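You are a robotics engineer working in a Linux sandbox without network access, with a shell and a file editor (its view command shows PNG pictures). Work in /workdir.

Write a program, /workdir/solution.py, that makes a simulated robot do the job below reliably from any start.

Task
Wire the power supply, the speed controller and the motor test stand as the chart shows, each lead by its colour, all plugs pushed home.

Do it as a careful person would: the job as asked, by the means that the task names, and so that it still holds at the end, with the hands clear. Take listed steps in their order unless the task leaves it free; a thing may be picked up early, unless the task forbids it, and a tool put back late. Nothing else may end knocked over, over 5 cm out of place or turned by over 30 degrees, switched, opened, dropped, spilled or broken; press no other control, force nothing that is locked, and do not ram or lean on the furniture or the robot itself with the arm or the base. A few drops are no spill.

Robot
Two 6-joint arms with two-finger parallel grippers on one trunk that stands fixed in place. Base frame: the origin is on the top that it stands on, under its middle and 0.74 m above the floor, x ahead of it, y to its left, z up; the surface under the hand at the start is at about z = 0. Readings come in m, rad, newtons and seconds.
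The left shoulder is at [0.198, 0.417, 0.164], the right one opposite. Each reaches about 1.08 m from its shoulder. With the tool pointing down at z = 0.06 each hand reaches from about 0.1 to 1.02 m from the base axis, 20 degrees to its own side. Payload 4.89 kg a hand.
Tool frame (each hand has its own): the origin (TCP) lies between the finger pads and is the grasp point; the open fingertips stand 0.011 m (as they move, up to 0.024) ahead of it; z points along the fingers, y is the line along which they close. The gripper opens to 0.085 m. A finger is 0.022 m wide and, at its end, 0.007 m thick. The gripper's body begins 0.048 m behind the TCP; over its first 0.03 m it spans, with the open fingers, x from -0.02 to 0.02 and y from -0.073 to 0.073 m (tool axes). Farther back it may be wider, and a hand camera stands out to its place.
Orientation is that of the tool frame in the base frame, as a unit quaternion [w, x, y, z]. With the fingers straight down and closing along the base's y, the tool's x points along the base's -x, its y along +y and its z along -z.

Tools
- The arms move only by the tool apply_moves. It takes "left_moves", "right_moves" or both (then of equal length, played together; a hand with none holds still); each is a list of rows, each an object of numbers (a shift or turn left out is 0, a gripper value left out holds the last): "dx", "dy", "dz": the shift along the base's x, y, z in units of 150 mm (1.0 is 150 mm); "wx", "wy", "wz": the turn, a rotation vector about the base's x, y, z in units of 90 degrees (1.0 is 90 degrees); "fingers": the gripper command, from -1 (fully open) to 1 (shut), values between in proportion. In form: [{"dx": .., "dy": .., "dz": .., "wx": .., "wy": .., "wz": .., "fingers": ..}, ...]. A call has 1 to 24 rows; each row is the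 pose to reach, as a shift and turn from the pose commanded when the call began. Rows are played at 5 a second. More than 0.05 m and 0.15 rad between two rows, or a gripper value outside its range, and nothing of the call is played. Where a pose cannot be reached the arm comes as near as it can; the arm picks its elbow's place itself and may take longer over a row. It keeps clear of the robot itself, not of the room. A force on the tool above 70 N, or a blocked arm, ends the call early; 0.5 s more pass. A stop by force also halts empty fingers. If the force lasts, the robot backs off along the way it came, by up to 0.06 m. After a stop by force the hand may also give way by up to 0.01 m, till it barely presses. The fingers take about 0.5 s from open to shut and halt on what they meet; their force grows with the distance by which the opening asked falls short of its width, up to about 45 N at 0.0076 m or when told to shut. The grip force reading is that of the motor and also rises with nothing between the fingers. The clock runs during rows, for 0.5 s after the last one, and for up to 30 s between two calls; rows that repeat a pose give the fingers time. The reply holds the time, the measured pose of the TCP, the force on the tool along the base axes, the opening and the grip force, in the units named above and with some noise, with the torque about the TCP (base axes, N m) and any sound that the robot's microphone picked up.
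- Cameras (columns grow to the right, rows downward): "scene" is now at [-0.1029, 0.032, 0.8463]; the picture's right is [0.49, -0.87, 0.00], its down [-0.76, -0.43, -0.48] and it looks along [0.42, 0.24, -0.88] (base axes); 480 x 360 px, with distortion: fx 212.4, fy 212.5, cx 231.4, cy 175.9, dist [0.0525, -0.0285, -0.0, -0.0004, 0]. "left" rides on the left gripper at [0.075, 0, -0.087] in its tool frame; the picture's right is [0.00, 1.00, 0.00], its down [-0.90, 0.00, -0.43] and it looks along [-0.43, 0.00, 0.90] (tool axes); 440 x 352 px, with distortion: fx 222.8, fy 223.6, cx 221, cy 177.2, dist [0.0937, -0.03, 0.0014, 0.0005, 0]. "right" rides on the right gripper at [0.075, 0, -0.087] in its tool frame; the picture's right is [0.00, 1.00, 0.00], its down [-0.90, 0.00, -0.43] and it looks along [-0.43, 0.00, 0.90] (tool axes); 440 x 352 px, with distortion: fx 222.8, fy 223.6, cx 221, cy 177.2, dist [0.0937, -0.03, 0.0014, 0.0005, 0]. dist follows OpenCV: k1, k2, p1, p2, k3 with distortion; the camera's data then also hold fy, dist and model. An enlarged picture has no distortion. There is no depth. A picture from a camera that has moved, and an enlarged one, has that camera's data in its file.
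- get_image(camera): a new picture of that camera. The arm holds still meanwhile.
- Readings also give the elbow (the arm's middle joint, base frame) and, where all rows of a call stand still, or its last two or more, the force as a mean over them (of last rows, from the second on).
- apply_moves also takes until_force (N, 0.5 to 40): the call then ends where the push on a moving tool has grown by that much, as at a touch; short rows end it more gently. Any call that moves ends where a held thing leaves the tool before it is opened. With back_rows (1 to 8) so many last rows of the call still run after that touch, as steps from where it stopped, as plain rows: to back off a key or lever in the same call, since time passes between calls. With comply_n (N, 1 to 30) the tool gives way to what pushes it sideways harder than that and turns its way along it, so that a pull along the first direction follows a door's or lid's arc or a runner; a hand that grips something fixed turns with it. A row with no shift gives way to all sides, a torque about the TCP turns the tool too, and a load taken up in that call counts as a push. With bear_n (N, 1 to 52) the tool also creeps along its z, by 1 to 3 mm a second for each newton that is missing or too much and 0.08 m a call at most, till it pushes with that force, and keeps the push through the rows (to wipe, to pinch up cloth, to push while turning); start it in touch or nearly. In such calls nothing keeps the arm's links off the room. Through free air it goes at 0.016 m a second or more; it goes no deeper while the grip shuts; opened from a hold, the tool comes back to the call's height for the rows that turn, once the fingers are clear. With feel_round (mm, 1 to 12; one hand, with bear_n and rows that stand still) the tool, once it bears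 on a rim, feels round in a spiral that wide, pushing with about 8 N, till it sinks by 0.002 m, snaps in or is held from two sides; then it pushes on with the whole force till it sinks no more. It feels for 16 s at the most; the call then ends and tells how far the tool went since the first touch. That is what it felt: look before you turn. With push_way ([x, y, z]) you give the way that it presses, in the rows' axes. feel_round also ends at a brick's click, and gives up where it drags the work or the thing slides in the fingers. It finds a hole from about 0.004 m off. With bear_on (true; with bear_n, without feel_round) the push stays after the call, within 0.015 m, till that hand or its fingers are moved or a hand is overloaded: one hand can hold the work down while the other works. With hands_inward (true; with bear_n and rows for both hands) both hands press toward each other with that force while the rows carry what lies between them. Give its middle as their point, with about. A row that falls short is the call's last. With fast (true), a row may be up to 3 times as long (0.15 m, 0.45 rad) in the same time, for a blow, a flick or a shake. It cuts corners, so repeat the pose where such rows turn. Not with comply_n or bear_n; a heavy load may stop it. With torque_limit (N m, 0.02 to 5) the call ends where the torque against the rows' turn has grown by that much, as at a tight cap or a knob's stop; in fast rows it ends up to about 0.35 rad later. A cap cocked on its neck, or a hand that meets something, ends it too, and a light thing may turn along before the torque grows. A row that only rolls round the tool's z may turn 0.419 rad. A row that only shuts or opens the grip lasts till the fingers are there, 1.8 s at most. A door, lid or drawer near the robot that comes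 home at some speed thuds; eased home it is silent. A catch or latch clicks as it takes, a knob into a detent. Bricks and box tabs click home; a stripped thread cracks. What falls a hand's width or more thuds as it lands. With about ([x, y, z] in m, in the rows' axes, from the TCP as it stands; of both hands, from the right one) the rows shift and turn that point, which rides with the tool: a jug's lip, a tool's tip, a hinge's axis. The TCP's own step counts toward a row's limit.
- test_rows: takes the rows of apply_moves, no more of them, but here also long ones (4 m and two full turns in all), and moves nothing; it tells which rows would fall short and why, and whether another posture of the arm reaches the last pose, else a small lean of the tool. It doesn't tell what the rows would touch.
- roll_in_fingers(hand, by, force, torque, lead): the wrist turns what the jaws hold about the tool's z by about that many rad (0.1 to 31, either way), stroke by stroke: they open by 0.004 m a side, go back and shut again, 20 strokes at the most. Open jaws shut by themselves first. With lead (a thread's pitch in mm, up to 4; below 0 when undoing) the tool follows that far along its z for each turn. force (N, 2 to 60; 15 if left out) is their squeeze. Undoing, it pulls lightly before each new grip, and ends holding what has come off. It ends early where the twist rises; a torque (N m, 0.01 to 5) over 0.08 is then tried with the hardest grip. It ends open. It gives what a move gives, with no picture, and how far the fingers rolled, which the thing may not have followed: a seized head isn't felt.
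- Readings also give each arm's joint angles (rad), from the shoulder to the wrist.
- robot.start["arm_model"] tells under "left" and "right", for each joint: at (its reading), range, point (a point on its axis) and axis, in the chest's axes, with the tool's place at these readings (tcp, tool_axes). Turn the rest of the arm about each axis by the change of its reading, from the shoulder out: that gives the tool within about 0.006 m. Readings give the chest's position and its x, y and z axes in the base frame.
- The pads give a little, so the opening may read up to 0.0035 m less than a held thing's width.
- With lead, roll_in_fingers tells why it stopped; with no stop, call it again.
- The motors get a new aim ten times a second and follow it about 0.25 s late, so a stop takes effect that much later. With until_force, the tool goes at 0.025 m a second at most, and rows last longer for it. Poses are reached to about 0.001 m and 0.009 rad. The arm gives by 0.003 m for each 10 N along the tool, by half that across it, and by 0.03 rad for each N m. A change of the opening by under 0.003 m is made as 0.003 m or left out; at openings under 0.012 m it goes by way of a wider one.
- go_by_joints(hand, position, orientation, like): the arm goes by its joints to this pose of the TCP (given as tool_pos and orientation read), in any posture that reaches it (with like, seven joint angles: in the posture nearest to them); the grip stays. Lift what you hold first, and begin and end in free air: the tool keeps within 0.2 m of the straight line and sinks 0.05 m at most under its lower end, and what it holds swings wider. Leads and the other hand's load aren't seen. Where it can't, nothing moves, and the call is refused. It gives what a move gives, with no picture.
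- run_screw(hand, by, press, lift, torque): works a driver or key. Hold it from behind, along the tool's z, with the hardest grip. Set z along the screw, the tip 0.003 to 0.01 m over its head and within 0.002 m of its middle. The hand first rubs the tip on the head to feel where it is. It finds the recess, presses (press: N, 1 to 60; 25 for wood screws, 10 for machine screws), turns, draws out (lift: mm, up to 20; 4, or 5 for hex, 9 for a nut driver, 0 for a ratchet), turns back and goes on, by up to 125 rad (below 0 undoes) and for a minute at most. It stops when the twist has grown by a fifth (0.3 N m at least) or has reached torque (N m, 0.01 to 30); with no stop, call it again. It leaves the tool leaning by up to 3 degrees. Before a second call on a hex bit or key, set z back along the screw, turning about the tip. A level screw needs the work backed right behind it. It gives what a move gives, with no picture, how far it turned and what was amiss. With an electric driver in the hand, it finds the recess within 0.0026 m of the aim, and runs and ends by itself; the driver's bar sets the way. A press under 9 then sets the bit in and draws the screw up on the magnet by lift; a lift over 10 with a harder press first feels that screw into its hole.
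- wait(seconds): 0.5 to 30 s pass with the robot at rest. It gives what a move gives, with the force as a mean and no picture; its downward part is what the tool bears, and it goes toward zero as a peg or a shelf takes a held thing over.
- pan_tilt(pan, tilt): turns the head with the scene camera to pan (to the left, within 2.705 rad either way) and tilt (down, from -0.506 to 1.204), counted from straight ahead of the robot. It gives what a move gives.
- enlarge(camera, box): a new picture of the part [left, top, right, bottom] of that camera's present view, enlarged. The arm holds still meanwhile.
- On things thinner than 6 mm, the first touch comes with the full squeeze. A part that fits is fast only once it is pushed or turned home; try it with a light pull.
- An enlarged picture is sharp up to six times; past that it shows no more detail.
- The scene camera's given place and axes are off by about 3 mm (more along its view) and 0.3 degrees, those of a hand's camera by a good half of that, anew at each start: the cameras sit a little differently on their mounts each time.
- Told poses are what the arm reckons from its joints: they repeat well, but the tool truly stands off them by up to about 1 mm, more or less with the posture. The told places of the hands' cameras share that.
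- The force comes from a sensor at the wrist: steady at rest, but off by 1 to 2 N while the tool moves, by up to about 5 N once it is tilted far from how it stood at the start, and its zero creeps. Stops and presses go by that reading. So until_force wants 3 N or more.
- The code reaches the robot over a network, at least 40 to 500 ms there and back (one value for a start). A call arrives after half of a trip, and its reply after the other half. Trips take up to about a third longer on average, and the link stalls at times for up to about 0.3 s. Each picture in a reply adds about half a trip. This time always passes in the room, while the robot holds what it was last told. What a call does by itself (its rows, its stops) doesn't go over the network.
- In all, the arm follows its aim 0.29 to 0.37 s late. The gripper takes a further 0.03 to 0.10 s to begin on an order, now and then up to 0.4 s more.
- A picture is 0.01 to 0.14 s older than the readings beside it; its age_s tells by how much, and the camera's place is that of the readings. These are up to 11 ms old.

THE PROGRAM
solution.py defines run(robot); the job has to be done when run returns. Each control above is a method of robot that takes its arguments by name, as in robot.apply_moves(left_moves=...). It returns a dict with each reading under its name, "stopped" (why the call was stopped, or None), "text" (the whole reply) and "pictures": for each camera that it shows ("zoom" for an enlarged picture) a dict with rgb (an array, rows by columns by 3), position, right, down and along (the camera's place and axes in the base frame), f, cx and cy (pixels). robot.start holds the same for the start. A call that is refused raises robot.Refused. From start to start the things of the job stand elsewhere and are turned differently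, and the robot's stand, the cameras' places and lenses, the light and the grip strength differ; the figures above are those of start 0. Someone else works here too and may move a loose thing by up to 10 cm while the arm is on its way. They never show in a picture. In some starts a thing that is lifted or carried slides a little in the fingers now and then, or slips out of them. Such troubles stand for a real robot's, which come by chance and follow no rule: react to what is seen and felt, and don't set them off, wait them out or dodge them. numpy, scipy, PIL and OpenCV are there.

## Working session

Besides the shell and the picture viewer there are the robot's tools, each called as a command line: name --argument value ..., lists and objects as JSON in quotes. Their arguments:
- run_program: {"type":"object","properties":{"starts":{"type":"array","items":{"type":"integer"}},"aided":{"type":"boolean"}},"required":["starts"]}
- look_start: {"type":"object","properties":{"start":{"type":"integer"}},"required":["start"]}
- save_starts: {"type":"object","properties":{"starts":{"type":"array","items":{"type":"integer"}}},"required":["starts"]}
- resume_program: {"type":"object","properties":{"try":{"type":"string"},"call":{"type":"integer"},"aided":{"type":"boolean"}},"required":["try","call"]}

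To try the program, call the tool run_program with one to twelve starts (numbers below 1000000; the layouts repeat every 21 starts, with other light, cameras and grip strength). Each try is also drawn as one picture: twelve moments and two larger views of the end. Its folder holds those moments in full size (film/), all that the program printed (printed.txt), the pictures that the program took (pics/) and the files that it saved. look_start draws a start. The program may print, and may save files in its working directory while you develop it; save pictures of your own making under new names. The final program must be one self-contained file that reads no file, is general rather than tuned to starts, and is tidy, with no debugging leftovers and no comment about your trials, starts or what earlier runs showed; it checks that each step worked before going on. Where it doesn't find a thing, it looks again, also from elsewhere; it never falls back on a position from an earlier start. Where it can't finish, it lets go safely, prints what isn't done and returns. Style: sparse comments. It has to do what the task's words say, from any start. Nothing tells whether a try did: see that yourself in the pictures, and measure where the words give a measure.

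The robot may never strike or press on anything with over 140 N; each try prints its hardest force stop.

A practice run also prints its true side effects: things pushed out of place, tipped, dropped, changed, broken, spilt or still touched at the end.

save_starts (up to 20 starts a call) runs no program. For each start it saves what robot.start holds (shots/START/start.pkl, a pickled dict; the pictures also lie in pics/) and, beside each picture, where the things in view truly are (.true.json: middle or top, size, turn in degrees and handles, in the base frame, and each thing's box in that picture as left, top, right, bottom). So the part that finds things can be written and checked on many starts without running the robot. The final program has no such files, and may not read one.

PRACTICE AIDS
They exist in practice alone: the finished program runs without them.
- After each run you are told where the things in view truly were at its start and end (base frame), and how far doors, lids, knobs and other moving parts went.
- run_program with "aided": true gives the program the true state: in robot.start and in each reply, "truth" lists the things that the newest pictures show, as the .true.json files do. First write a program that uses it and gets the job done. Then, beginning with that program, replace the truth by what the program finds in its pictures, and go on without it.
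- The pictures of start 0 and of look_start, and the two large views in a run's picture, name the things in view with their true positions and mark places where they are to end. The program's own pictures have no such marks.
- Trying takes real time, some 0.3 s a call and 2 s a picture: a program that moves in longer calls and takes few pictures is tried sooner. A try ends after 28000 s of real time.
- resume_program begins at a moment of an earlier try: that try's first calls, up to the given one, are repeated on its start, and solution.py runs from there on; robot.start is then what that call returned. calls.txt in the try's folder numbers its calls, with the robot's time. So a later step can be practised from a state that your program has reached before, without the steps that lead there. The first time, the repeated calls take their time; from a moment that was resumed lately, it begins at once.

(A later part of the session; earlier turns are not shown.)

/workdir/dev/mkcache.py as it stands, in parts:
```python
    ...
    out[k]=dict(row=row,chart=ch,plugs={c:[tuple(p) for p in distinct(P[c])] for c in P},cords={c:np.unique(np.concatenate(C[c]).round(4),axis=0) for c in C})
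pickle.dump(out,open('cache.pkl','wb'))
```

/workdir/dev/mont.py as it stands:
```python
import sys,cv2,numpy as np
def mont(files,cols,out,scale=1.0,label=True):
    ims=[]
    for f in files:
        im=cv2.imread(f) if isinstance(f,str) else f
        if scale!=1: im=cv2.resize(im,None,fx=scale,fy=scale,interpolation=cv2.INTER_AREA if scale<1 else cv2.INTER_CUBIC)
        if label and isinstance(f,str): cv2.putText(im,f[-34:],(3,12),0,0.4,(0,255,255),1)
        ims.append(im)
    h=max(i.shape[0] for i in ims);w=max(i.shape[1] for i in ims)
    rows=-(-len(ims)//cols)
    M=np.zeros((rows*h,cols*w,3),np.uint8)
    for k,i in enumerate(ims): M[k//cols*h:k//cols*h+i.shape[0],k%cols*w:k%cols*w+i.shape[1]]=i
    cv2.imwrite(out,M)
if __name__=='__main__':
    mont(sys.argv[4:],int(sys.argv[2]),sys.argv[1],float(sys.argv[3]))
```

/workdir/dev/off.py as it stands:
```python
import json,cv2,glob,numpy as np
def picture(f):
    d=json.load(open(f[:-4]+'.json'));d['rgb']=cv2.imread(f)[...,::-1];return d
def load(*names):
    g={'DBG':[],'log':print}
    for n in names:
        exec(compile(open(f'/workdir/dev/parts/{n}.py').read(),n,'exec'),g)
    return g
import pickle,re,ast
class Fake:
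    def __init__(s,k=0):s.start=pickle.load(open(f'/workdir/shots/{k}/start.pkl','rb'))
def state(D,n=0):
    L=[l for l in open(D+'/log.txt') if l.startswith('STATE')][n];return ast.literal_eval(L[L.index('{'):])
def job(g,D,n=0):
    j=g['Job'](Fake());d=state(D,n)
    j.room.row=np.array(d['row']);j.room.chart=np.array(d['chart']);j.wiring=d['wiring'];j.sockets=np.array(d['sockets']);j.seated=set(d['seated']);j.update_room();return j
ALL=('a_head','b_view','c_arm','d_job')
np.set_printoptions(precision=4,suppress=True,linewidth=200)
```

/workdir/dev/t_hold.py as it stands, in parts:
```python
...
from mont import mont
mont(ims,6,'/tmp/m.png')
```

```bash
cd /workdir/dev; cat > t_cords.py <<'E'
from off import *
from mont import mont
g=load(*ALL);globals().update(g)
C=dict(red=(0,0,255),black=(0,0,0),yellow=(0,200,230),blue=(255,80,0),white=(255,255,255));ims=[]
for k,d in pickle.load(open('cache.pkl','rb')).items():
    M=np.full((360,1100,3),140,np.uint8)
    for c,P in d['cords'].items():
        for p in P:cv2.circle(M,(int((p[1]-d['row'][1]+.55)*1e3),int((p[0]-.18)*1e3)),1,C[c],-1)
    cv2.putText(M,str(k),(5,20),0,.7,(0,0,0),2);ims.append(M)
mont(ims,2,'/tmp/m.png',.8)
E
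python3 t_cords.py
```

```text
(no output)
```

View /tmp/m.png

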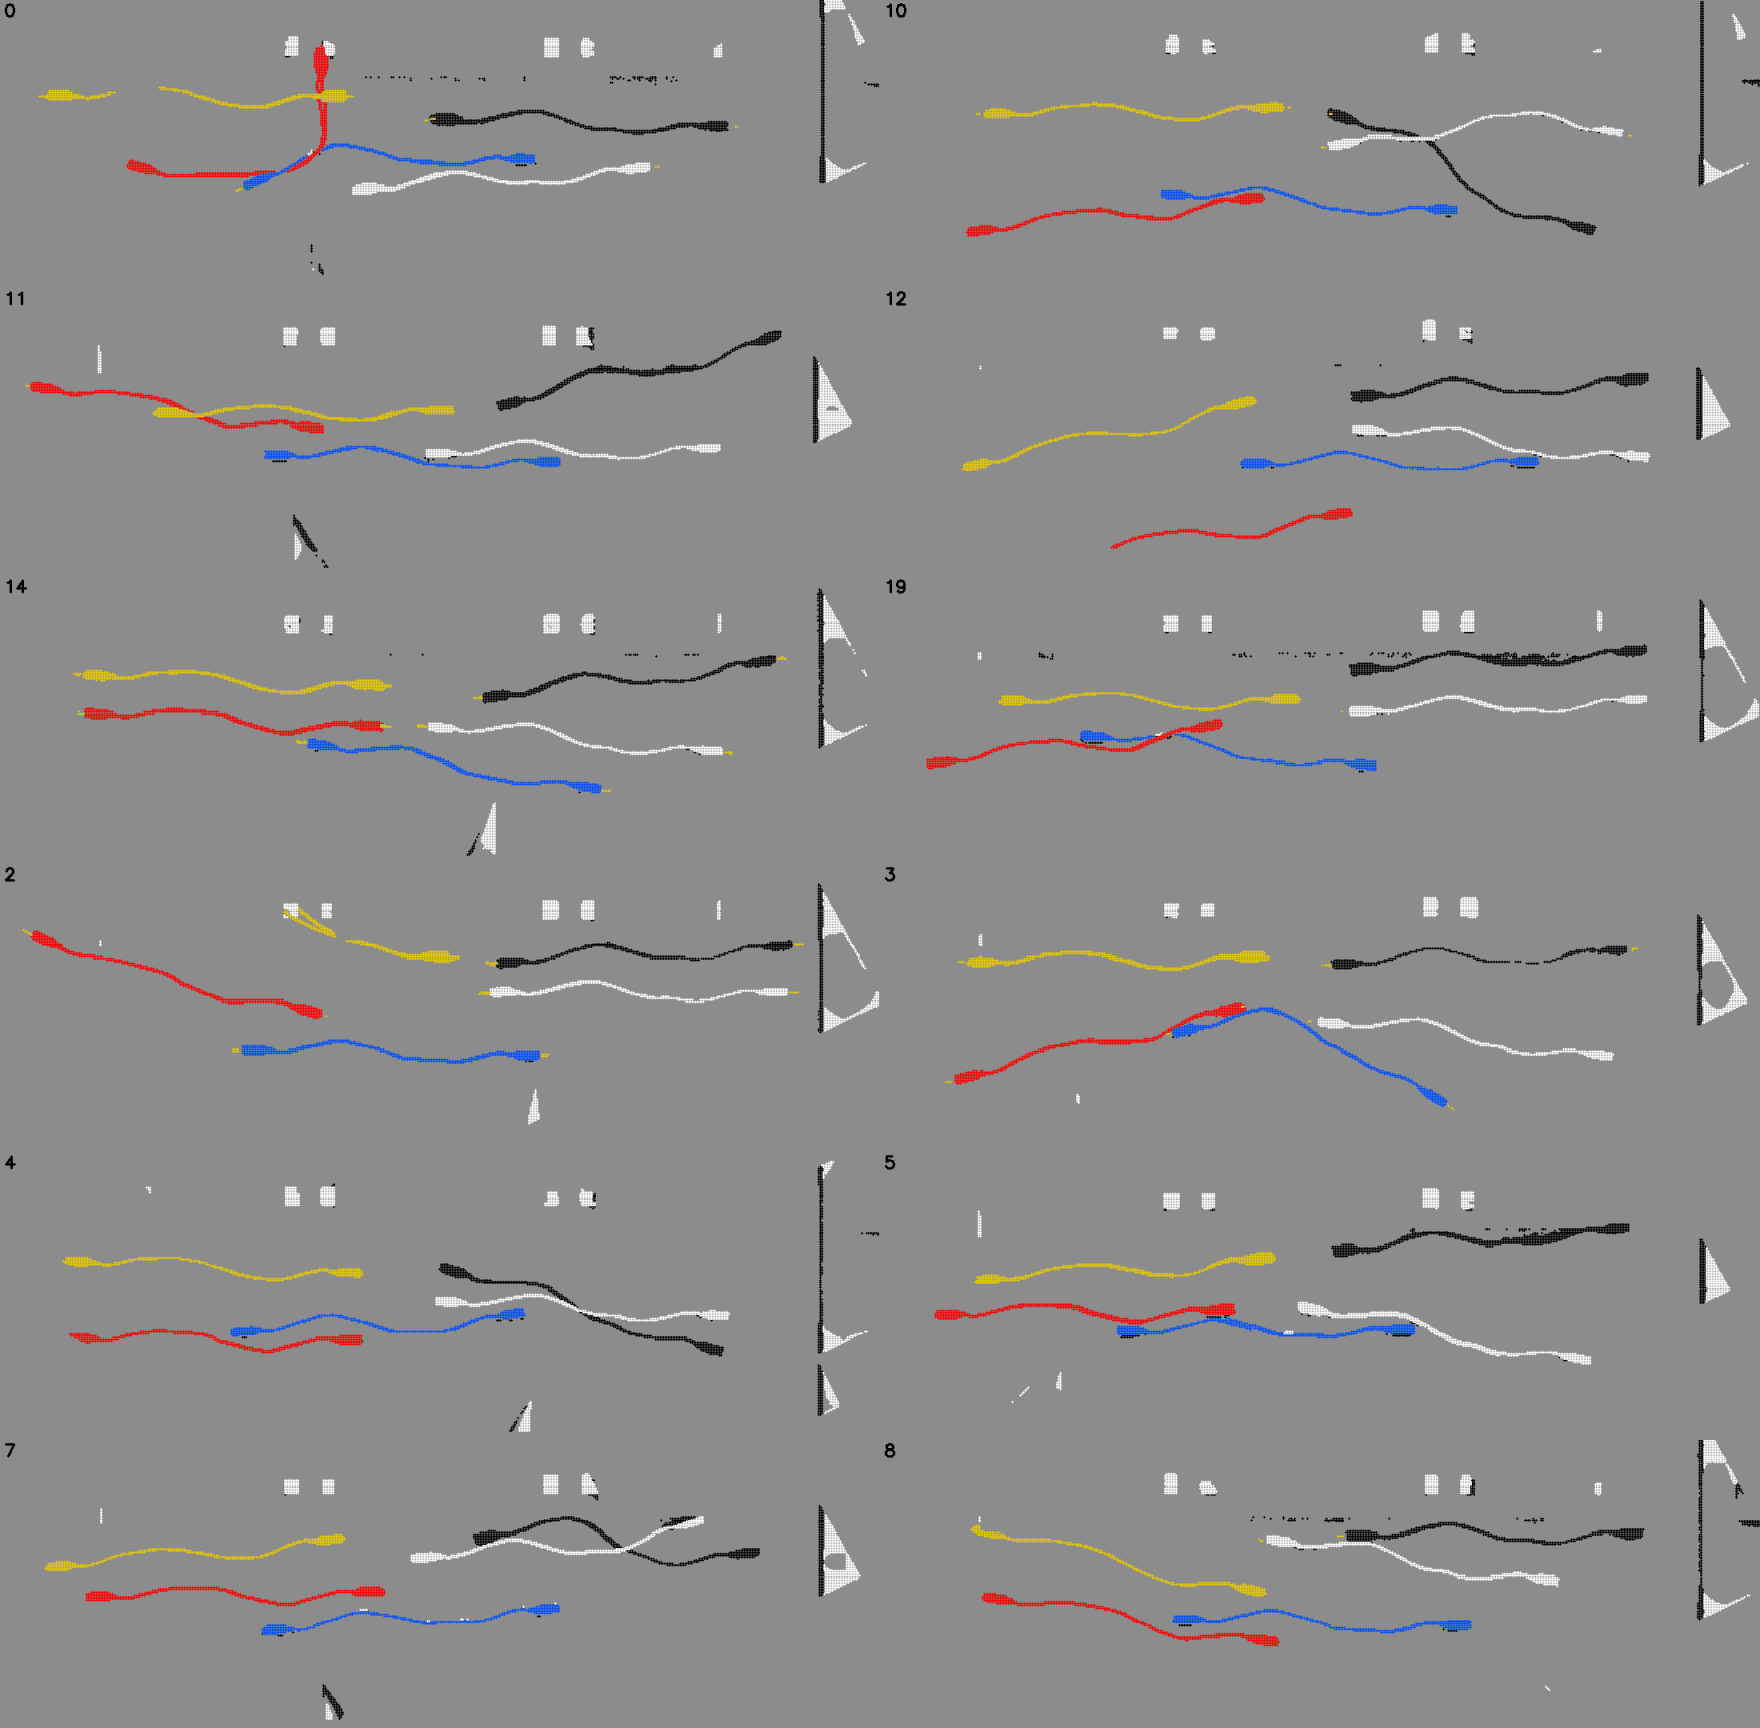

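```bash
cd /workdir/dev && ls -la . parts && cat parts/a_head.py parts/b_view.py
```

```text
.:
total 5236
drwxr-xr-x 4 agent agent    4096 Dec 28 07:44 .
drwxr-xr-x 7 agent agent    4096 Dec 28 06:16 ..
-rw-r--r-- 1 agent agent    1848 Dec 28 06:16 base0.py
-rw-r--r-- 1 agent agent    3351 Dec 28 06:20 base1.py
-rw-r--r-- 1 agent agent     281 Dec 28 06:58 build.py
-rw-r--r-- 1 agent agent 1046325 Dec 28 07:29 cache.pkl
-rw-r--r-- 1 agent agent    1334 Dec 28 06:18 cam.py
-rw-r--r-- 1 agent agent    1350 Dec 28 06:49 chart.py
-rw-r--r-- 1 agent agent    1832 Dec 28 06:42 col.py
-rw-r--r-- 1 agent agent    2062 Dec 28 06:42 geo.py
-rw-r--r-- 1 agent agent    4254 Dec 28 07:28 hook.py
-rw-r--r-- 1 agent agent    1022 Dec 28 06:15 lay.py
-rw-r--r-- 1 agent agent 1833215 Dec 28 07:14 m1.png
-rw-r--r-- 1 agent agent 2350728 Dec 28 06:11 m2.png
-rw-r--r-- 1 agent agent     812 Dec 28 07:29 mkcache.py
-rw-r--r-- 1 agent agent     747 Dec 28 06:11 mont.py
-rw-r--r-- 1 agent agent     860 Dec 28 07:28 off.py
drwxr-xr-x 2 agent agent    4096 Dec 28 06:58 parts
drwxr-xr-x 2 agent agent    4096 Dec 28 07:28 parts_v1
-rw-r--r-- 1 agent agent     869 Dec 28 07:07 t3.py
-rw-r--r-- 1 agent agent    1389 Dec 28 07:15 t4.py
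-rw-r--r-- 1 agent agent     490 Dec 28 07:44 t_cords.py
-rw-r--r-- 1 agent agent    2543 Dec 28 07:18 t_hold.py
-rw-r--r-- 1 agent agent    1618 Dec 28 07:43 t_mount.py
-rw-r--r-- 1 agent agent     809 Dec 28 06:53 t_p2.py
-rw-r--r-- 1 agent agent    1822 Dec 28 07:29 t_plan.py
-rw-r--r-- 1 agent agent    1871 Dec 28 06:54 t_plug.py
-rw-r--r-- 1 agent agent     972 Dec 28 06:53 t_row.py
-rw-r--r-- 1 agent agent    1270 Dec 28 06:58 x1.py
-rw-r--r-- 1 agent agent    1546 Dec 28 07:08 x2.py
-rw-r--r-- 1 agent agent    1927 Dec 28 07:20 x3.py
-rw-r--r-- 1 agent agent     281 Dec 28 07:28 x4.py
-rw-r--r-- 1 agent agent     287 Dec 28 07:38 x5.py

parts:
total 60
drwxr-xr-x 2 agent agent  4096 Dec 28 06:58 .
drwxr-xr-x 4 agent agent  4096 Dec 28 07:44 ..
-rw-r--r-- 1 agent agent  2932 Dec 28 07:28 a_head.py
-rw-r--r-- 1 agent agent 13714 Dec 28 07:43 b_view.py
-rw-r--r-- 1 agent agent 10526 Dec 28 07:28 c_arm.py
-rw-r--r-- 1 agent agent 18742 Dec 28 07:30 d_job.py
"""Wires the power supply, the speed controller and the motor stand as the chart shows.

A pose is (x, y, z, bearing, pitch) of the left hand: pitch 0 has the fingers straight down, and a
positive pitch swings them toward the bearing. A lying plug is taken at +45 degrees, its pin along
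the bearing, so that the pin points straight down at -45 degrees.
"""
from collections import namedtuple
from itertools import chain, product

import cv2
import numpy as np
from scipy.optimize import linear_sum_assignment
from scipy.spatial.transform import Rotation

rad = np.radians
UP = np.array([0., 0., 1.])

SOCKETS = ('supply +', 'supply -', 'controller +', 'controller -', 'A', 'B', 'C', 'U', 'V', 'W')
UNITS = ((0, 1), (2, 3, 4, 5, 6), (7, 8, 9))
# The bench set's build, from the middle of the controller's line of sockets.
SOCKET_AT = np.array([[0, y, .06 if y > .2 else .035]
                      for y in (.29, .24, .1, .055, -.01, -.055, -.1, -.23, -.275, -.32)])
HOUSINGS = ((0, (-.025, .2, 0), (.045, .33, .06)),
            (1, (-.025, -.125, 0), (.045, .125, .035)),
            (2, (-.025, -.35, 0), (.045, -.2, .035)),
            (2, (.024, -.366, 0), (.062, -.355, .1)),
            (2, (.024, -.412, .06), (.062, -.36, .1)),
            (2, (.02, -.42, 0), (.066, -.355, .008)))
CHART_WIDTH, CHART_LENGTH, CHART_LEAN = .42, .303, rad(30)
CHART_DOTS = np.array([(u, .186) for u in (.174, .145, .064, .038, 0, -.026, -.0525, -.1275, -.1535, -.18)])
# Log colour against white paper: lightness, red over green, green over blue.
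INKS = {'black': (-1.5, 0, 0), 'red': (-.9, 1.2, 0), 'blue': (-.8, -.6, -.6),
        'white': (0, 0, 0), 'yellow': (-.5, .2, 1.3)}

PIN, BARREL, RELIEF, RADIUS, CORD = .016, .026, .01, .006, .3

Plug = namedtuple('Plug', 'colour front bearing score')


def toward(angle):
    angle = np.asarray(angle, float)
    return np.stack([np.cos(angle), np.sin(angle), 0 * angle], -1)


def wrap(angle):
    return (angle + np.pi) % (2 * np.pi) - np.pi


def ramp(value, zero, one):
    return np.clip((value - zero) / (one - zero), 0, 1)


def grid(*axes):
    return np.stack(np.meshgrid(*axes, indexing='ij'), -1)


def place(frames, points):
    """Points (..., 3) given in upright frames (x, y, turn), for every frame."""
    frames = np.asarray(frames, float)
    x, y, turn = (frames[..., k].reshape(frames.shape[:-1] + (1,) * (points.ndim - 1)) for k in range(3))
    c, s = np.cos(turn), np.sin(turn)
    return np.stack([x + c * points[..., 0] - s * points[..., 1],
                     y + s * points[..., 0] + c * points[..., 1], points[..., 2] + 0 * x], -1)


def within(frame, points):
    """Base-frame points as seen from an upright frame."""
    return place((0, 0, -frame[2]), points - [frame[0], frame[1], 0])


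def on_chart(spots):
    spots = np.asarray(spots, float)
    return np.stack([spots[..., 1] * np.sin(CHART_LEAN), spots[..., 0], spots[..., 1] * np.cos(CHART_LEAN)], -1)


# ---------------------------------------------------------------- seeing

class View:
    """A hand camera's picture in log colour, with what the fingers cover marked as hidden."""

    def __init__(self, picture, opening=.085):
        self.eye = np.array(picture['position'], float)
        self.axes = np.array([picture[k] for k in ('right', 'down', 'along')], float)
        self.focal = np.array([picture['f'], picture.get('fy') or picture['f']])
        self.centre = np.array([picture['cx'], picture['cy']])
        self.lens = picture['dist'][:2] if picture.get('dist') is not None else (0, 0)
        red, green, blue = np.log(np.asarray(picture['rgb'], np.float32) + 4).transpose(2, 0, 1)
        self.colour = np.dstack([(red + green + blue) / 3, red - green, green - blue])
        down, across = ((grid(*map(np.arange, red.shape)) - self.centre[::-1]) / self.focal[::-1]).transpose(2, 0, 1)
        between = (np.abs(across) < 4 * opening - .05) & (down < .55)
        self.seen = np.float32((down < .12) | between)

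    def pixel(self, points):
        local = (points - self.eye) @ self.axes.T
        flat = local[..., :2] / np.maximum(local[..., 2:], 1e-3)
        r2 = np.minimum((flat ** 2).sum(-1, keepdims=True), 2)
        return flat * (1 + self.lens[0] * r2 + self.lens[1] * r2 ** 2) * self.focal + self.centre

    def sample(self, image, points):
        return lookup(image, self.pixel(points))

    def hide(self, corners):
        pixels = np.clip(self.pixel(np.asarray(corners)), -1e4, 1e4)
        cv2.fillConvexPoly(self.seen, cv2.convexHull(np.int32(pixels.round())), 0)


def lookup(image, pixels):
    """Interpolated image values at (column, row) positions; 0 outside."""
    flat = np.float32(pixels).reshape(-1, 2)
    padded = np.resize(flat, (len(flat) // 1024 + 1, 1024, 2))
    values = cv2.remap(np.float32(image), padded, None, cv2.INTER_LINEAR)
    return values.reshape((-1,) + image.shape[2:])[:len(flat)].reshape(pixels.shape[:-1] + image.shape[2:])


def best_frame(score, start, spans, steps, rounds=3):
    """Coarse-to-fine search for the frame with the highest score."""
    spans, steps = np.array(spans, float), np.array(steps, float)
    for _ in range(rounds):
        frames = start + grid(*[np.arange(-(s // d), s // d + 1) * d for s, d in zip(spans + 1e-9, steps)])
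        frames = frames.reshape(-1, len(spans))
        scores = np.concatenate([score(part) for part in np.array_split(frames, len(frames) // 2000 + 1)])
        start, spans, steps = frames[scores.argmax()], np.minimum(spans, steps * 4 / 3), steps / 3
    return start, scores.max()


def find_mount(view, tool, axes):
    """How far the camera sits from where the view puts it, in the tool frame, by the open pads' outline."""
    edges = (((.011, .0435, .011), (.011, .0485, .011), (0, 0, 1)),
             ((.011, .0495, .009), (.011, .0495, .001), (0, 1, 0)),
             ((.009, .0425, .011), (-.009, .0425, .011), (0, -1, 0)),
             ((-.011, .0425, .008), (-.011, .0425, -.022), (0, -1, 0)))
    outline = np.concatenate([np.linspace([*a, *n], [*b, *n], 8) * [1, s, 1, 1, s, 1]
                              for a, b, n in edges for s in (-1, 1)])
    light = cv2.GaussianBlur(np.exp(view.colour[..., 0]), (0, 0), .6)

    def score(offsets):
        inside, outside = (view.sample(light, tool + (outline[:, :3] + s * outline[:, 3:] - offsets[:, None]) @ axes.T)
                           for s in (-.0005, .0005))
        return np.sqrt(np.maximum(outside - inside, 0)).mean(1)

    return best_frame(score, np.zeros(3), (.007,) * 3, (.001,) * 3)[0]


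def find_blocks(view, blocks, lift, start, spans):
    """Fits a green and an orange rectangle (a0, a1, b0, b1) that `lift` sets into space."""
    shade = view.colour - np.median(view.colour[view.seen > 0], 0)
    masks = [cv2.blur(m * view.seen, (3, 3)) for m in (
        ramp(shade[..., 1], -.08, -.2) * ramp(shade[..., 2], -.35, -.2),
        ramp(shade[..., 1], .15, .35) * ramp(shade[..., 2], -.1, 0))]
    shapes = []
    for a0, a1, b0, b1 in blocks:
        def frame(out):
            spots = grid(np.linspace(a0 - out, a1 + out, 7), np.linspace(b0 - out, b1 + out, 7))
            return lift(np.concatenate([spots[0], spots[-1], spots[1:-1, 0], spots[1:-1, -1]]))
        shapes.append((np.concatenate([frame(-.002), frame(-.01)]), np.concatenate([frame(.002), frame(.01)])))

    def score(frames):
        return sum(view.sample(mask, place(frames, inner)).mean(-1) - .7 * view.sample(mask, place(frames, outer)).mean(-1)
                   for mask, (inner, outer) in zip(masks, shapes)) / 2

    return best_frame(score, np.array(start), spans, (.012, .012, .08))


def find_row(view, y):
    frame, score = find_blocks(view, ((-.025, .045, -.125, .125), (-.025, .045, -.35, -.2)),
                               lambda s: np.c_[s, np.full(len(s), .035)], (.24, y, 0), (.1, .4, .16))
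    return frame if score > .35 else None


def find_chart(view):
    frame, score = find_blocks(view, ((-.0665, .078, .174, .2525), (-.197, -.111, .174, .2525)),
                               on_chart, (.49, view.eye[1], 0), (.14, .3, .4))
    return frame if score > .3 else None


def read_chart(view, chart):
    """The two sockets of each colour, from the terminal dots; None unless all ten are clear."""
    patch = grid([-.002, 0, .002], [-.002, 0, .002]).reshape(-1, 2)
    dots = place(chart, on_chart(CHART_DOTS[:, None] + patch))
    paper = place(chart, on_chart(grid(np.linspace(-.15, .15, 30), [.095, .165]).reshape(-1, 2)))
    if view.sample(view.seen, dots).min() < 1:
        return None
    shades = np.median(view.sample(view.colour, dots), 1) - np.median(view.sample(view.colour, paper), 0)
    misfit = np.linalg.norm((shades[:, None] - list(INKS.values())) * [.6, 1, 1], axis=-1)
    inks = linear_sum_assignment(np.repeat(misfit, 2, 1))[1] // 2
    if (inks != misfit.argmin(1)).any():
        return None
    return {colour: tuple(np.flatnonzero(inks == k)) for k, colour in enumerate(INKS)}


def find_rings(view, sockets):
    """Shifts a unit's sockets onto the round edges of their rings; None if they don't show."""
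    rays = toward(np.linspace(0, 2 * np.pi, 24, endpoint=False))
    image = cv2.GaussianBlur(view.colour * np.float32([1, 1.5, 1.5]), (0, 0), .6)

    def score(shifts):
        middles = (sockets + np.pad(shifts, ((0, 0), (0, 1)))[:, None])[:, :, None]
        step = view.sample(image, middles + .0072 * rays) - view.sample(image, middles + .0088 * rays)
        strength = np.linalg.norm(step.mean(2), axis=-1)
        evenness = strength / (np.linalg.norm(step, axis=-1).mean(2) + .03)
        return (np.sqrt(strength) * evenness).mean(1)

    if view.sample(view.seen, sockets[:, None] + .022 * rays).min() < 1:
        return None
    shift, best = best_frame(score, np.zeros(2), (.014, .014), (.001, .001))
    return sockets + [*shift, 0] if best > .17 else None


def find_ring(view, socket, across):
    """A socket's middle from a low view, which tells how high it is and how far across."""
    rays = toward(np.linspace(0, 2 * np.pi, 32, endpoint=False))
    image = cv2.GaussianBlur(view.colour, (0, 0), .8)

    def score(shifts):
        middles = (socket + shifts @ [across, UP])[:, None]
        total = 0
        for inner, outer, weight in ((.0074, .0086, .6), (.0017, .0027, .4)):
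            step = view.sample(image, middles + inner * rays) - view.sample(image, middles + outer * rays)
            total += weight * np.sqrt(np.minimum(np.linalg.norm(step, axis=-1), .5)).mean(1)
        return total

    shift, best = best_frame(score, np.zeros(2), (.008, .007), (.0004, .0002), 2)
    return socket + shift @ [across, UP], best


def find_held(view, tip, axes):
    """The tip and tilt of a held plug, fitted to its outline from where it should be.

    The rows of `axes` run along the pin, across it and toward the camera's side.
    """
    both = (-1, 1)
    outline = np.array([(0, s, .0008, 1, 0, 0) for s in np.linspace(-.0005, .0005, 4)]
                       + [(-a, s * (.0009 + .42 * a), 0, .4, s * .92, 0) for a in np.linspace(.0004, .0023, 5) for s in both]
                       + [(-a, s * .002, 0, 0, s, 0) for a in np.linspace(.004, .012, 5) for s in both]
                       + [(-PIN, s * .0056 * np.sin(a), .0056 * np.cos(a), 1, 0, 0)
                          for a in np.linspace(.1, 1, 5) for s in both])
    image = cv2.GaussianBlur(view.colour, (0, 0), 1)

    def posed(frames, points):
        tilt = Rotation.from_rotvec(np.pad(frames[:, 2:], ((0, 0), (1, 0)))).as_matrix()
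        return tip + (points @ tilt.transpose(0, 2, 1) + np.pad(frames[:, None, :2], ((0, 0), (0, 0), (0, 1)))) @ axes

    def score(frames):
        inside, outside = (view.sample(image, posed(frames, outline[:, :3] + s * .0003 * outline[:, 3:])) for s in both)
        return np.sqrt(np.minimum(np.linalg.norm(inside - outside, axis=-1), .8)).mean(1)

    frame, best = best_frame(score, np.zeros(4), (.012, .005, .3, .12), (.0004, .0004, .15, .06))
    return posed(frame[None], np.zeros((1, 3)))[0, 0], frame, best


def lead_masks(shade):
    """How far each pixel has each lead's colour, from its log colour against the beige bench."""
    light, warm, sunny = np.moveaxis(shade, -1, 0)
    blue = ramp(sunny, -.3, -.55) * ramp(warm, -.15, -.3)
    plain = ramp(warm, .2, .1) * (1 - cv2.dilate(blue, np.ones((5, 5))))
    return {'red': ramp(warm, .3, .6) * ramp(sunny, .7, .4),
            'yellow': ramp(sunny, .4, .8) * ramp(warm, .7, .45),
            'blue': blue,
            'black': plain * ramp(sunny + warm / 2 + .08 * light, -.02, -.11) * ramp(light, -.35, -.6),
            'white': plain * ramp(sunny + warm / 2, -.03, -.11) * ramp(light, -.4, -.15)}


class Bench:
    """A view spread out flat at the height of a lying plug, and the leads that it shows."""

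    def __init__(self, view, low, high, cell):
        self.low, self.cell = np.array(low[:2], float), cell
        self.points = grid(np.arange(low[0], high[0], cell), np.arange(low[1], high[1], cell), [RADIUS])[:, :, 0]
        self.eye = view.eye
        self.seen = np.float32(view.sample(view.seen, self.points) > .99)
        colour = view.sample(view.colour, self.points)
        usual = np.median(colour[self.seen > 0], 0) if self.seen.any() else np.zeros(3)
        shade = np.float32(colour - usual) * self.seen[..., None]
        small = cv2.resize(shade, None, fx=cell / .003, fy=cell / .003, interpolation=cv2.INTER_AREA)
        ground = cv2.medianBlur(np.uint8(np.clip(small * 128 + 128, 0, 255)), 21) / np.float32(128) - 1
        shade -= cv2.resize(ground, shade.shape[1::-1]) * self.seen[..., None]
        self.shade = cv2.GaussianBlur(shade, (0, 0), .8)
        self.masks = lead_masks(self.shade)

    def at(self, image, points):
        return lookup(image, ((points[..., :2] - self.low) / self.cell)[..., ::-1])

    def cord(self, colour):
        """Points that lie on the lead of this colour."""
        return self.points[::2, ::2][self.masks[colour][::2, ::2] > .6]

    def plugs(self, colour):
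        mask = self.masks[colour]
        brass = ramp(self.shade[..., 2], .12, .32) * ramp(self.shade[..., 1], .5, .35)

        near = cv2.dilate(mask, np.ones((int(.011 / self.cell),) * 2))
        body = np.linspace(-BARREL + .001, -.001, 9)
        pin = strip(np.linspace(.002, PIN - .004, 5), [-.0008, .0008])
        parts = ((mask, strip(body, [-.0048, -.003, 0, .003, .0048]), 1),
                 (mask, strip(body, [-.009, -.0072, .0072, .009]), -.6),
                 (mask, strip([.001, .003, .006], [-.005, -.0035, .0035, .005]), -.5),
                 (mask, strip(-BARREL - np.array([.002, .005, .008]), [-.0025, .0025]), .25),
                 (near, strip([-BARREL - .022, -BARREL - .028], [0]), .15),
                 (near, strip([PIN + .009, PIN + .013], [0]), -.3),
                 (brass, pin, .4))

        def score(frames):
            return sum(weight * self.at(image, place(frames, spots)).mean(-1) for image, spots, weight in parts)

        size = int(.009 / self.cell) | 1
        thick = cv2.blur(mask, (size, size))
        turns = np.arange(0, 2 * np.pi, rad(10))
        found = []
        for _ in range(8):
            spot = np.unravel_index(thick.argmax(), thick.shape)
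            if thick[spot] < .55:
                break
            middle = self.points[spot]
            thick[np.linalg.norm(self.points - middle, axis=-1) < .015] = 0
            starts = np.concatenate([np.c_[(middle + d * toward(turns) + s * toward(turns + np.pi / 2))[:, :2], turns]
                                     for d in np.arange(.002, .03, .003) for s in (-.002, 0, .002)])
            scores = score(starts)
            facing = np.cos(starts[:, 2] - starts[scores.argmax(), 2]) > 0
            for way in (facing, ~facing):
                frame, fit = best_frame(score, starts[way][scores[way].argmax()],
                                        (.003, .003, .12), (.001, .001, .04), 2)
                whole = self.at(self.seen, place(frame, strip([-BARREL - .005, .006], [0]))).min() > .9
                if whole and fit > 1.05 and self.at(brass, place(frame, pin)).mean() > .3:
                    found.append(Plug(colour, np.r_[frame[:2], RADIUS], frame[2], fit))
        return distinct(found)


def strip(along, across):
    return grid(along, across, [RADIUS]).reshape(-1, 3)


def middle_of(plug):
    return plug.front - BARREL / 2 * toward(plug.bearing)


def distinct(plugs):
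    kept = []
    for plug in sorted(plugs, key=lambda p: -p.score):
        if all(np.linalg.norm(middle_of(plug) - middle_of(other)) > .028 for other in kept):
            kept.append(plug)
    return kept
```

```bash
cd /workdir/dev && cat parts/c_arm.py
```

```text
# ---------------------------------------------------------------- moving

OPEN = .085
CAMERA = np.array([.075, 0, -.087])
CAMERA_AXES = np.array([[0, 1, 0], [-.902, 0, -.432], [-.432, 0, .902]])
PAD_CORNER = np.array([-.011, 0, .0235])


class Setback(Exception):
    """A step didn't work; the job goes on from a new look."""


def tool_axes(poses):
    ahead, pitch = toward(poses[..., 3]), poses[..., 4, None]
    x, z = np.cos(pitch) * ahead + np.sin(pitch) * UP, np.sin(pitch) * ahead - np.cos(pitch) * UP
    return np.stack([x, np.cross(z, x), z], -1)


def pose_with(tool_point, at, bearing, pitch):
    """The pose that brings a point of the tool to a place."""
    pose = np.array([0, 0, 0, bearing, pitch], float)
    pose[:3] = at - tool_axes(pose) @ tool_point
    return pose


def shifted(pose, by):
    return pose + [*by, 0, 0]


def steps(poses, length=.02, turn=.1):
    """The straight path through the poses, cut into short steps."""
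    path = []
    for a, b in zip(poses, poses[1:]):
        count = int(np.ceil(max(np.linalg.norm((b - a)[:3]) / length, np.linalg.norm((b - a)[3:]) / turn, 1e-6)))
        path.extend(np.linspace(a, b, count + 1)[1:])


def hand_balls(opening):
    """Balls (x, y, z, radius) in the tool frame that enclose the hand and its camera."""
    half = opening / 2
    outline = np.array([(.011, half + .007, .0235), (.011, half + .013, -.005),
                        (.0175, half + .0315, -.0265), (.02, .061 + .15 * opening, -.063)])
    edge = np.concatenate([np.linspace(a, b, 5, endpoint=False) for a, b in zip(outline, outline[1:])] + [outline[-1:]])
    fingers = np.concatenate([edge * [sx, sy, 1] for sx, sy in product((-1, -.4, .3, 1), (-1, 0, 1))
                              if sy or abs(sx) == 1])
    body = [(0, y, -.08, .025) for y in (-.04, .04)] + [(0, 0, z, .043) for z in np.arange(-.095, -.31, -.035)]
    return np.concatenate([np.pad(fingers, ((0, 0), (0, 1))), body, [(.083, 0, -.103, .03), (.05, 0, -.125, .025)]])


def box_gap(points, low, high):
    beyond = np.maximum(low - points, points - high)
    return np.linalg.norm(np.maximum(beyond, 0), axis=-1) + np.minimum(beyond.max(-1), 0)


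class Room:
    """What the left arm can reach, and what stands in its way."""

    def __init__(self, base):
        self.base = base
        self.row = self.chart = None
        self.boxes = []
        self.fixtures = [((.74, -2, -1), (2, 2, 2)), ((-.3, -.08, 0), (.09, .08, 1)),
                         ((-.1, -.55, 0), (.17, -.2, 1.1)), ((-.1, -.5, .66), (.36, -.21, 1.1))]

    def posture(self, poses):
        """Heading of the arm, roll of the wrist, whether the joints allow it, and balls for the links."""
        axes = tool_axes(poses)
        x, z = axes[..., 0], axes[..., 2]
        wrist = poses[:, :3] - .242 * z - self.base
        radius = np.hypot(wrist[:, 0], wrist[:, 1])
        heading = np.arctan2(wrist[:, 1], wrist[:, 0]) + np.arcsin(np.minimum(.134 / radius, 1))
        ahead, side = toward(heading), toward(heading - np.pi / 2)
        lean = np.arctan2(-(z * ahead).sum(1), -z[:, 2])[:, None]
        link = np.cos(lean) * ahead - np.sin(lean) * UP
        end = wrist - .134 * side - .1 * link
        span = np.linalg.norm(end, axis=1)
        lift = (np.arctan2(end[:, 2], (end * ahead).sum(1))
                + np.arccos(np.clip((.425 ** 2 - .392 ** 2 + span ** 2) / (.85 * span), -1, 1)))[:, None]
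        elbow = .425 * (np.cos(lift) * ahead + np.sin(lift) * UP)
        roll = np.arctan2((x * np.cross(z, link)).sum(1), -(x * link).sum(1))
        possible = (radius > .2) & (span > .16) & (span < .8) & (np.abs(roll) < 3.03)
        lower = [elbow + k * (end - elbow) for k in (.2, .4, .6, .8)]
        lower += [end + k * side for k in (-.02, .04, .1, .16)] + [wrist - .05 * link, wrist + .03 * link]
        upper = [k * elbow + .138 * side for k in (0, .15, .3, .5)] + [0 * side, 0 * side - .1 * UP]
        return heading, roll, possible, np.stack(lower, 1) + self.base, np.stack(upper, 1) + self.base

    def unwound(self, pose):
        """The same pose, its bearing counted the way the wrist has to turn to get there."""
        heading = self.posture(pose[None])[0][0]
        return np.r_[pose[:3], heading + (pose[3] - heading) % (2 * np.pi), pose[4]]

    def clearance(self, path, opening):
        """The smallest gap along a path; negative where it can't be followed."""
        _, roll, possible, lower, upper = self.posture(path)
        if not possible.all() or np.abs(np.diff(roll)).max(initial=0) > 1:
            return -1.
        balls = hand_balls(opening)
        hand = path[:, None, :3] + balls[:, :3] @ tool_axes(path).transpose(0, 2, 1)
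        points = np.concatenate([hand, lower], 1)
        radii = np.r_[balls[:, 3], np.full(lower.shape[1], .05)]
        gaps = [box_gap(points, *box) for box in self.fixtures]
        gaps.append(np.where(radii > 0, points[..., 2], 1))
        if self.row is not None:
            local = within(self.row, points)
            gaps += [box_gap(local, *box) for box in self.boxes]
        if self.chart is not None:
            local = within(self.chart, points)
            face = local[..., 2] * np.sin(CHART_LEAN) - local[..., 0] * np.cos(CHART_LEAN)
            gaps.append(np.maximum(face, box_gap(local, (0, -CHART_WIDTH / 2, -1), (.2, CHART_WIDTH / 2, .266))) - .004)
        few = (balls[:, 3] > 0) | (np.arange(len(balls)) % 7 == 0)
        own = np.linalg.norm(hand[:, few, None] - upper[:, None], axis=-1) - balls[few, 3, None] - .085
        return min((np.min(gaps, 0) - radii).min(), own.min())

    def routes(self, start, goal, height):
        """Ways from start to goal by the lane in front of the units, the plainest first."""
        lane = self.row[0] if self.row is not None else .225
        for rise, upright, out in product((0, .06, .14), (0, .5, 1), (.14, .2, .1)):
            yield [np.array([np.clip(p[0], lane + out, lane + out + .06), p[1],
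                             max(p[2], height + rise), p[3], p[4] * (1 - upright)]) for p in (start, goal)] + [goal]

    def first_clear(self, start, ways, opening, allowed=None):
        """The first of these lists of poses that the arm can follow from start."""
        for way in ways:
            poses = [self.unwound(p) for p in (start, *way)]
            ends = [self.clearance(p[None], opening) for p in (poses[0], poses[-1])]
            path = steps(poses)
            if ends[1] > 0 and (allowed is None or allowed(path)):
                if self.clearance(path, opening) > min(.02, *ends) - .002:
                    return poses[1:]
        return None


class Hand:
    """The left hand."""

    def __init__(self, robot, room):
        self.robot, self.room = robot, room
        self.reply = robot.start
        self.opening = OPEN
        self.sounds = []

    def call(self, name, **arguments):
        self.reply = {**self.reply, **getattr(self.robot, name)(**arguments)}
        self.sounds += [sound for sound in ('snap', 'pop') if sound in self.reply['text'].partition('heard')[2]]
        return self.reply

    @property
    def axes(self):
        w, x, y, z = self.reply['left_orientation']
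        return Rotation.from_quat([x, y, z, w]).as_matrix()

    @property
    def pose(self):
        a = self.axes
        return self.room.unwound(np.array([*self.reply['left_tool_pos'],
                                           np.arctan2(a[0, 1], -a[1, 1]), np.arctan2(a[2, 0], -a[2, 2])]))

    @property
    def width(self):
        return self.reply['left_gripper_width']

    @property
    def force(self):
        return np.array(self.reply['left_wrist_force'])

    def where(self, tool_point):
        return self.reply['left_tool_pos'] + self.axes @ tool_point

    def play(self, shifts, turns=None, **options):
        turns = np.zeros((len(shifts), 3)) if turns is None else turns
        rows = [dict(zip(('dx', 'dy', 'dz', 'wx', 'wy', 'wz', 'fingers'),
                         map(float, [*np.divide(shift, .15), *turn / (np.pi / 2), 1 - 2 * self.opening / OPEN])))
                for shift, turn in zip(shifts, turns)]
        return self.call('apply_moves', left_moves=rows, **options)

    def follow(self, poses, step=.04, opening=None, rest=1, **options):
        """Goes through the poses; False if the arm was stopped or fell short."""
        if opening is not None:
            self.opening = opening
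        path = steps([self.pose, *map(self.room.unwound, poses)], step, min(.135, step * 5))
        for part in np.array_split(path, len(path) // (24 - rest) + 1):
            part = np.concatenate([part, np.repeat(part[-1:], rest, 0)])
            turns = Rotation.from_matrix(tool_axes(part) @ self.axes.T).as_rotvec()
            self.play(part[:, :3] - self.reply['left_tool_pos'], turns, **options)
            if self.reply['stopped'] or np.linalg.norm(self.pose[:3] - part[-1, :3]) > .012:
                return False
        return True

    def go(self, poses, **options):
        if not self.follow(poses, **options):
            raise Setback('the arm was held up: %s' % (self.reply['stopped'] or 'it fell short'))

    def go_any(self, ways, allowed=None, **options):
        poses = self.room.first_clear(self.pose, ways, max(self.opening, self.width, options.get('opening', 0)), allowed)
        if poses is None:
            raise Setback('no clear way for the arm')
        self.go(poses, **options)

    def travel(self, goal, height=.2, **options):
        self.go_any(chain([[goal]], self.room.routes(self.pose, goal, height)), **options)

    def grip(self, opening):
        self.opening = opening
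        self.play(np.zeros((3, 3)))

    def press(self, force, rows=4, **options):
        self.play(np.zeros((rows, 3)), bear_n=force, push_way=[0, 0, -1], **options)

    def view(self):
        return View(self.call('get_image', camera='left')['pictures']['left'], self.width)

    def zoom(self, point, factor):
        """An enlarged view round a point."""
        whole = self.robot.start['pictures']['left']
        local = CAMERA_AXES @ (self.axes.T @ (point - self.reply['left_tool_pos']) - CAMERA)
        size = np.array(whole['rgb'].shape[1::-1])
        half = size / factor / 2
        middle = np.clip(local[:2] / local[2] * whole['f'] + [whole['cx'], whole['cy']], half, size - half)
        box = [int(round(v)) for v in (*(middle - half), *(middle + half))]
        return View(self.call('enlarge', camera='left', box=box)['pictures']['zoom'], self.width)
```

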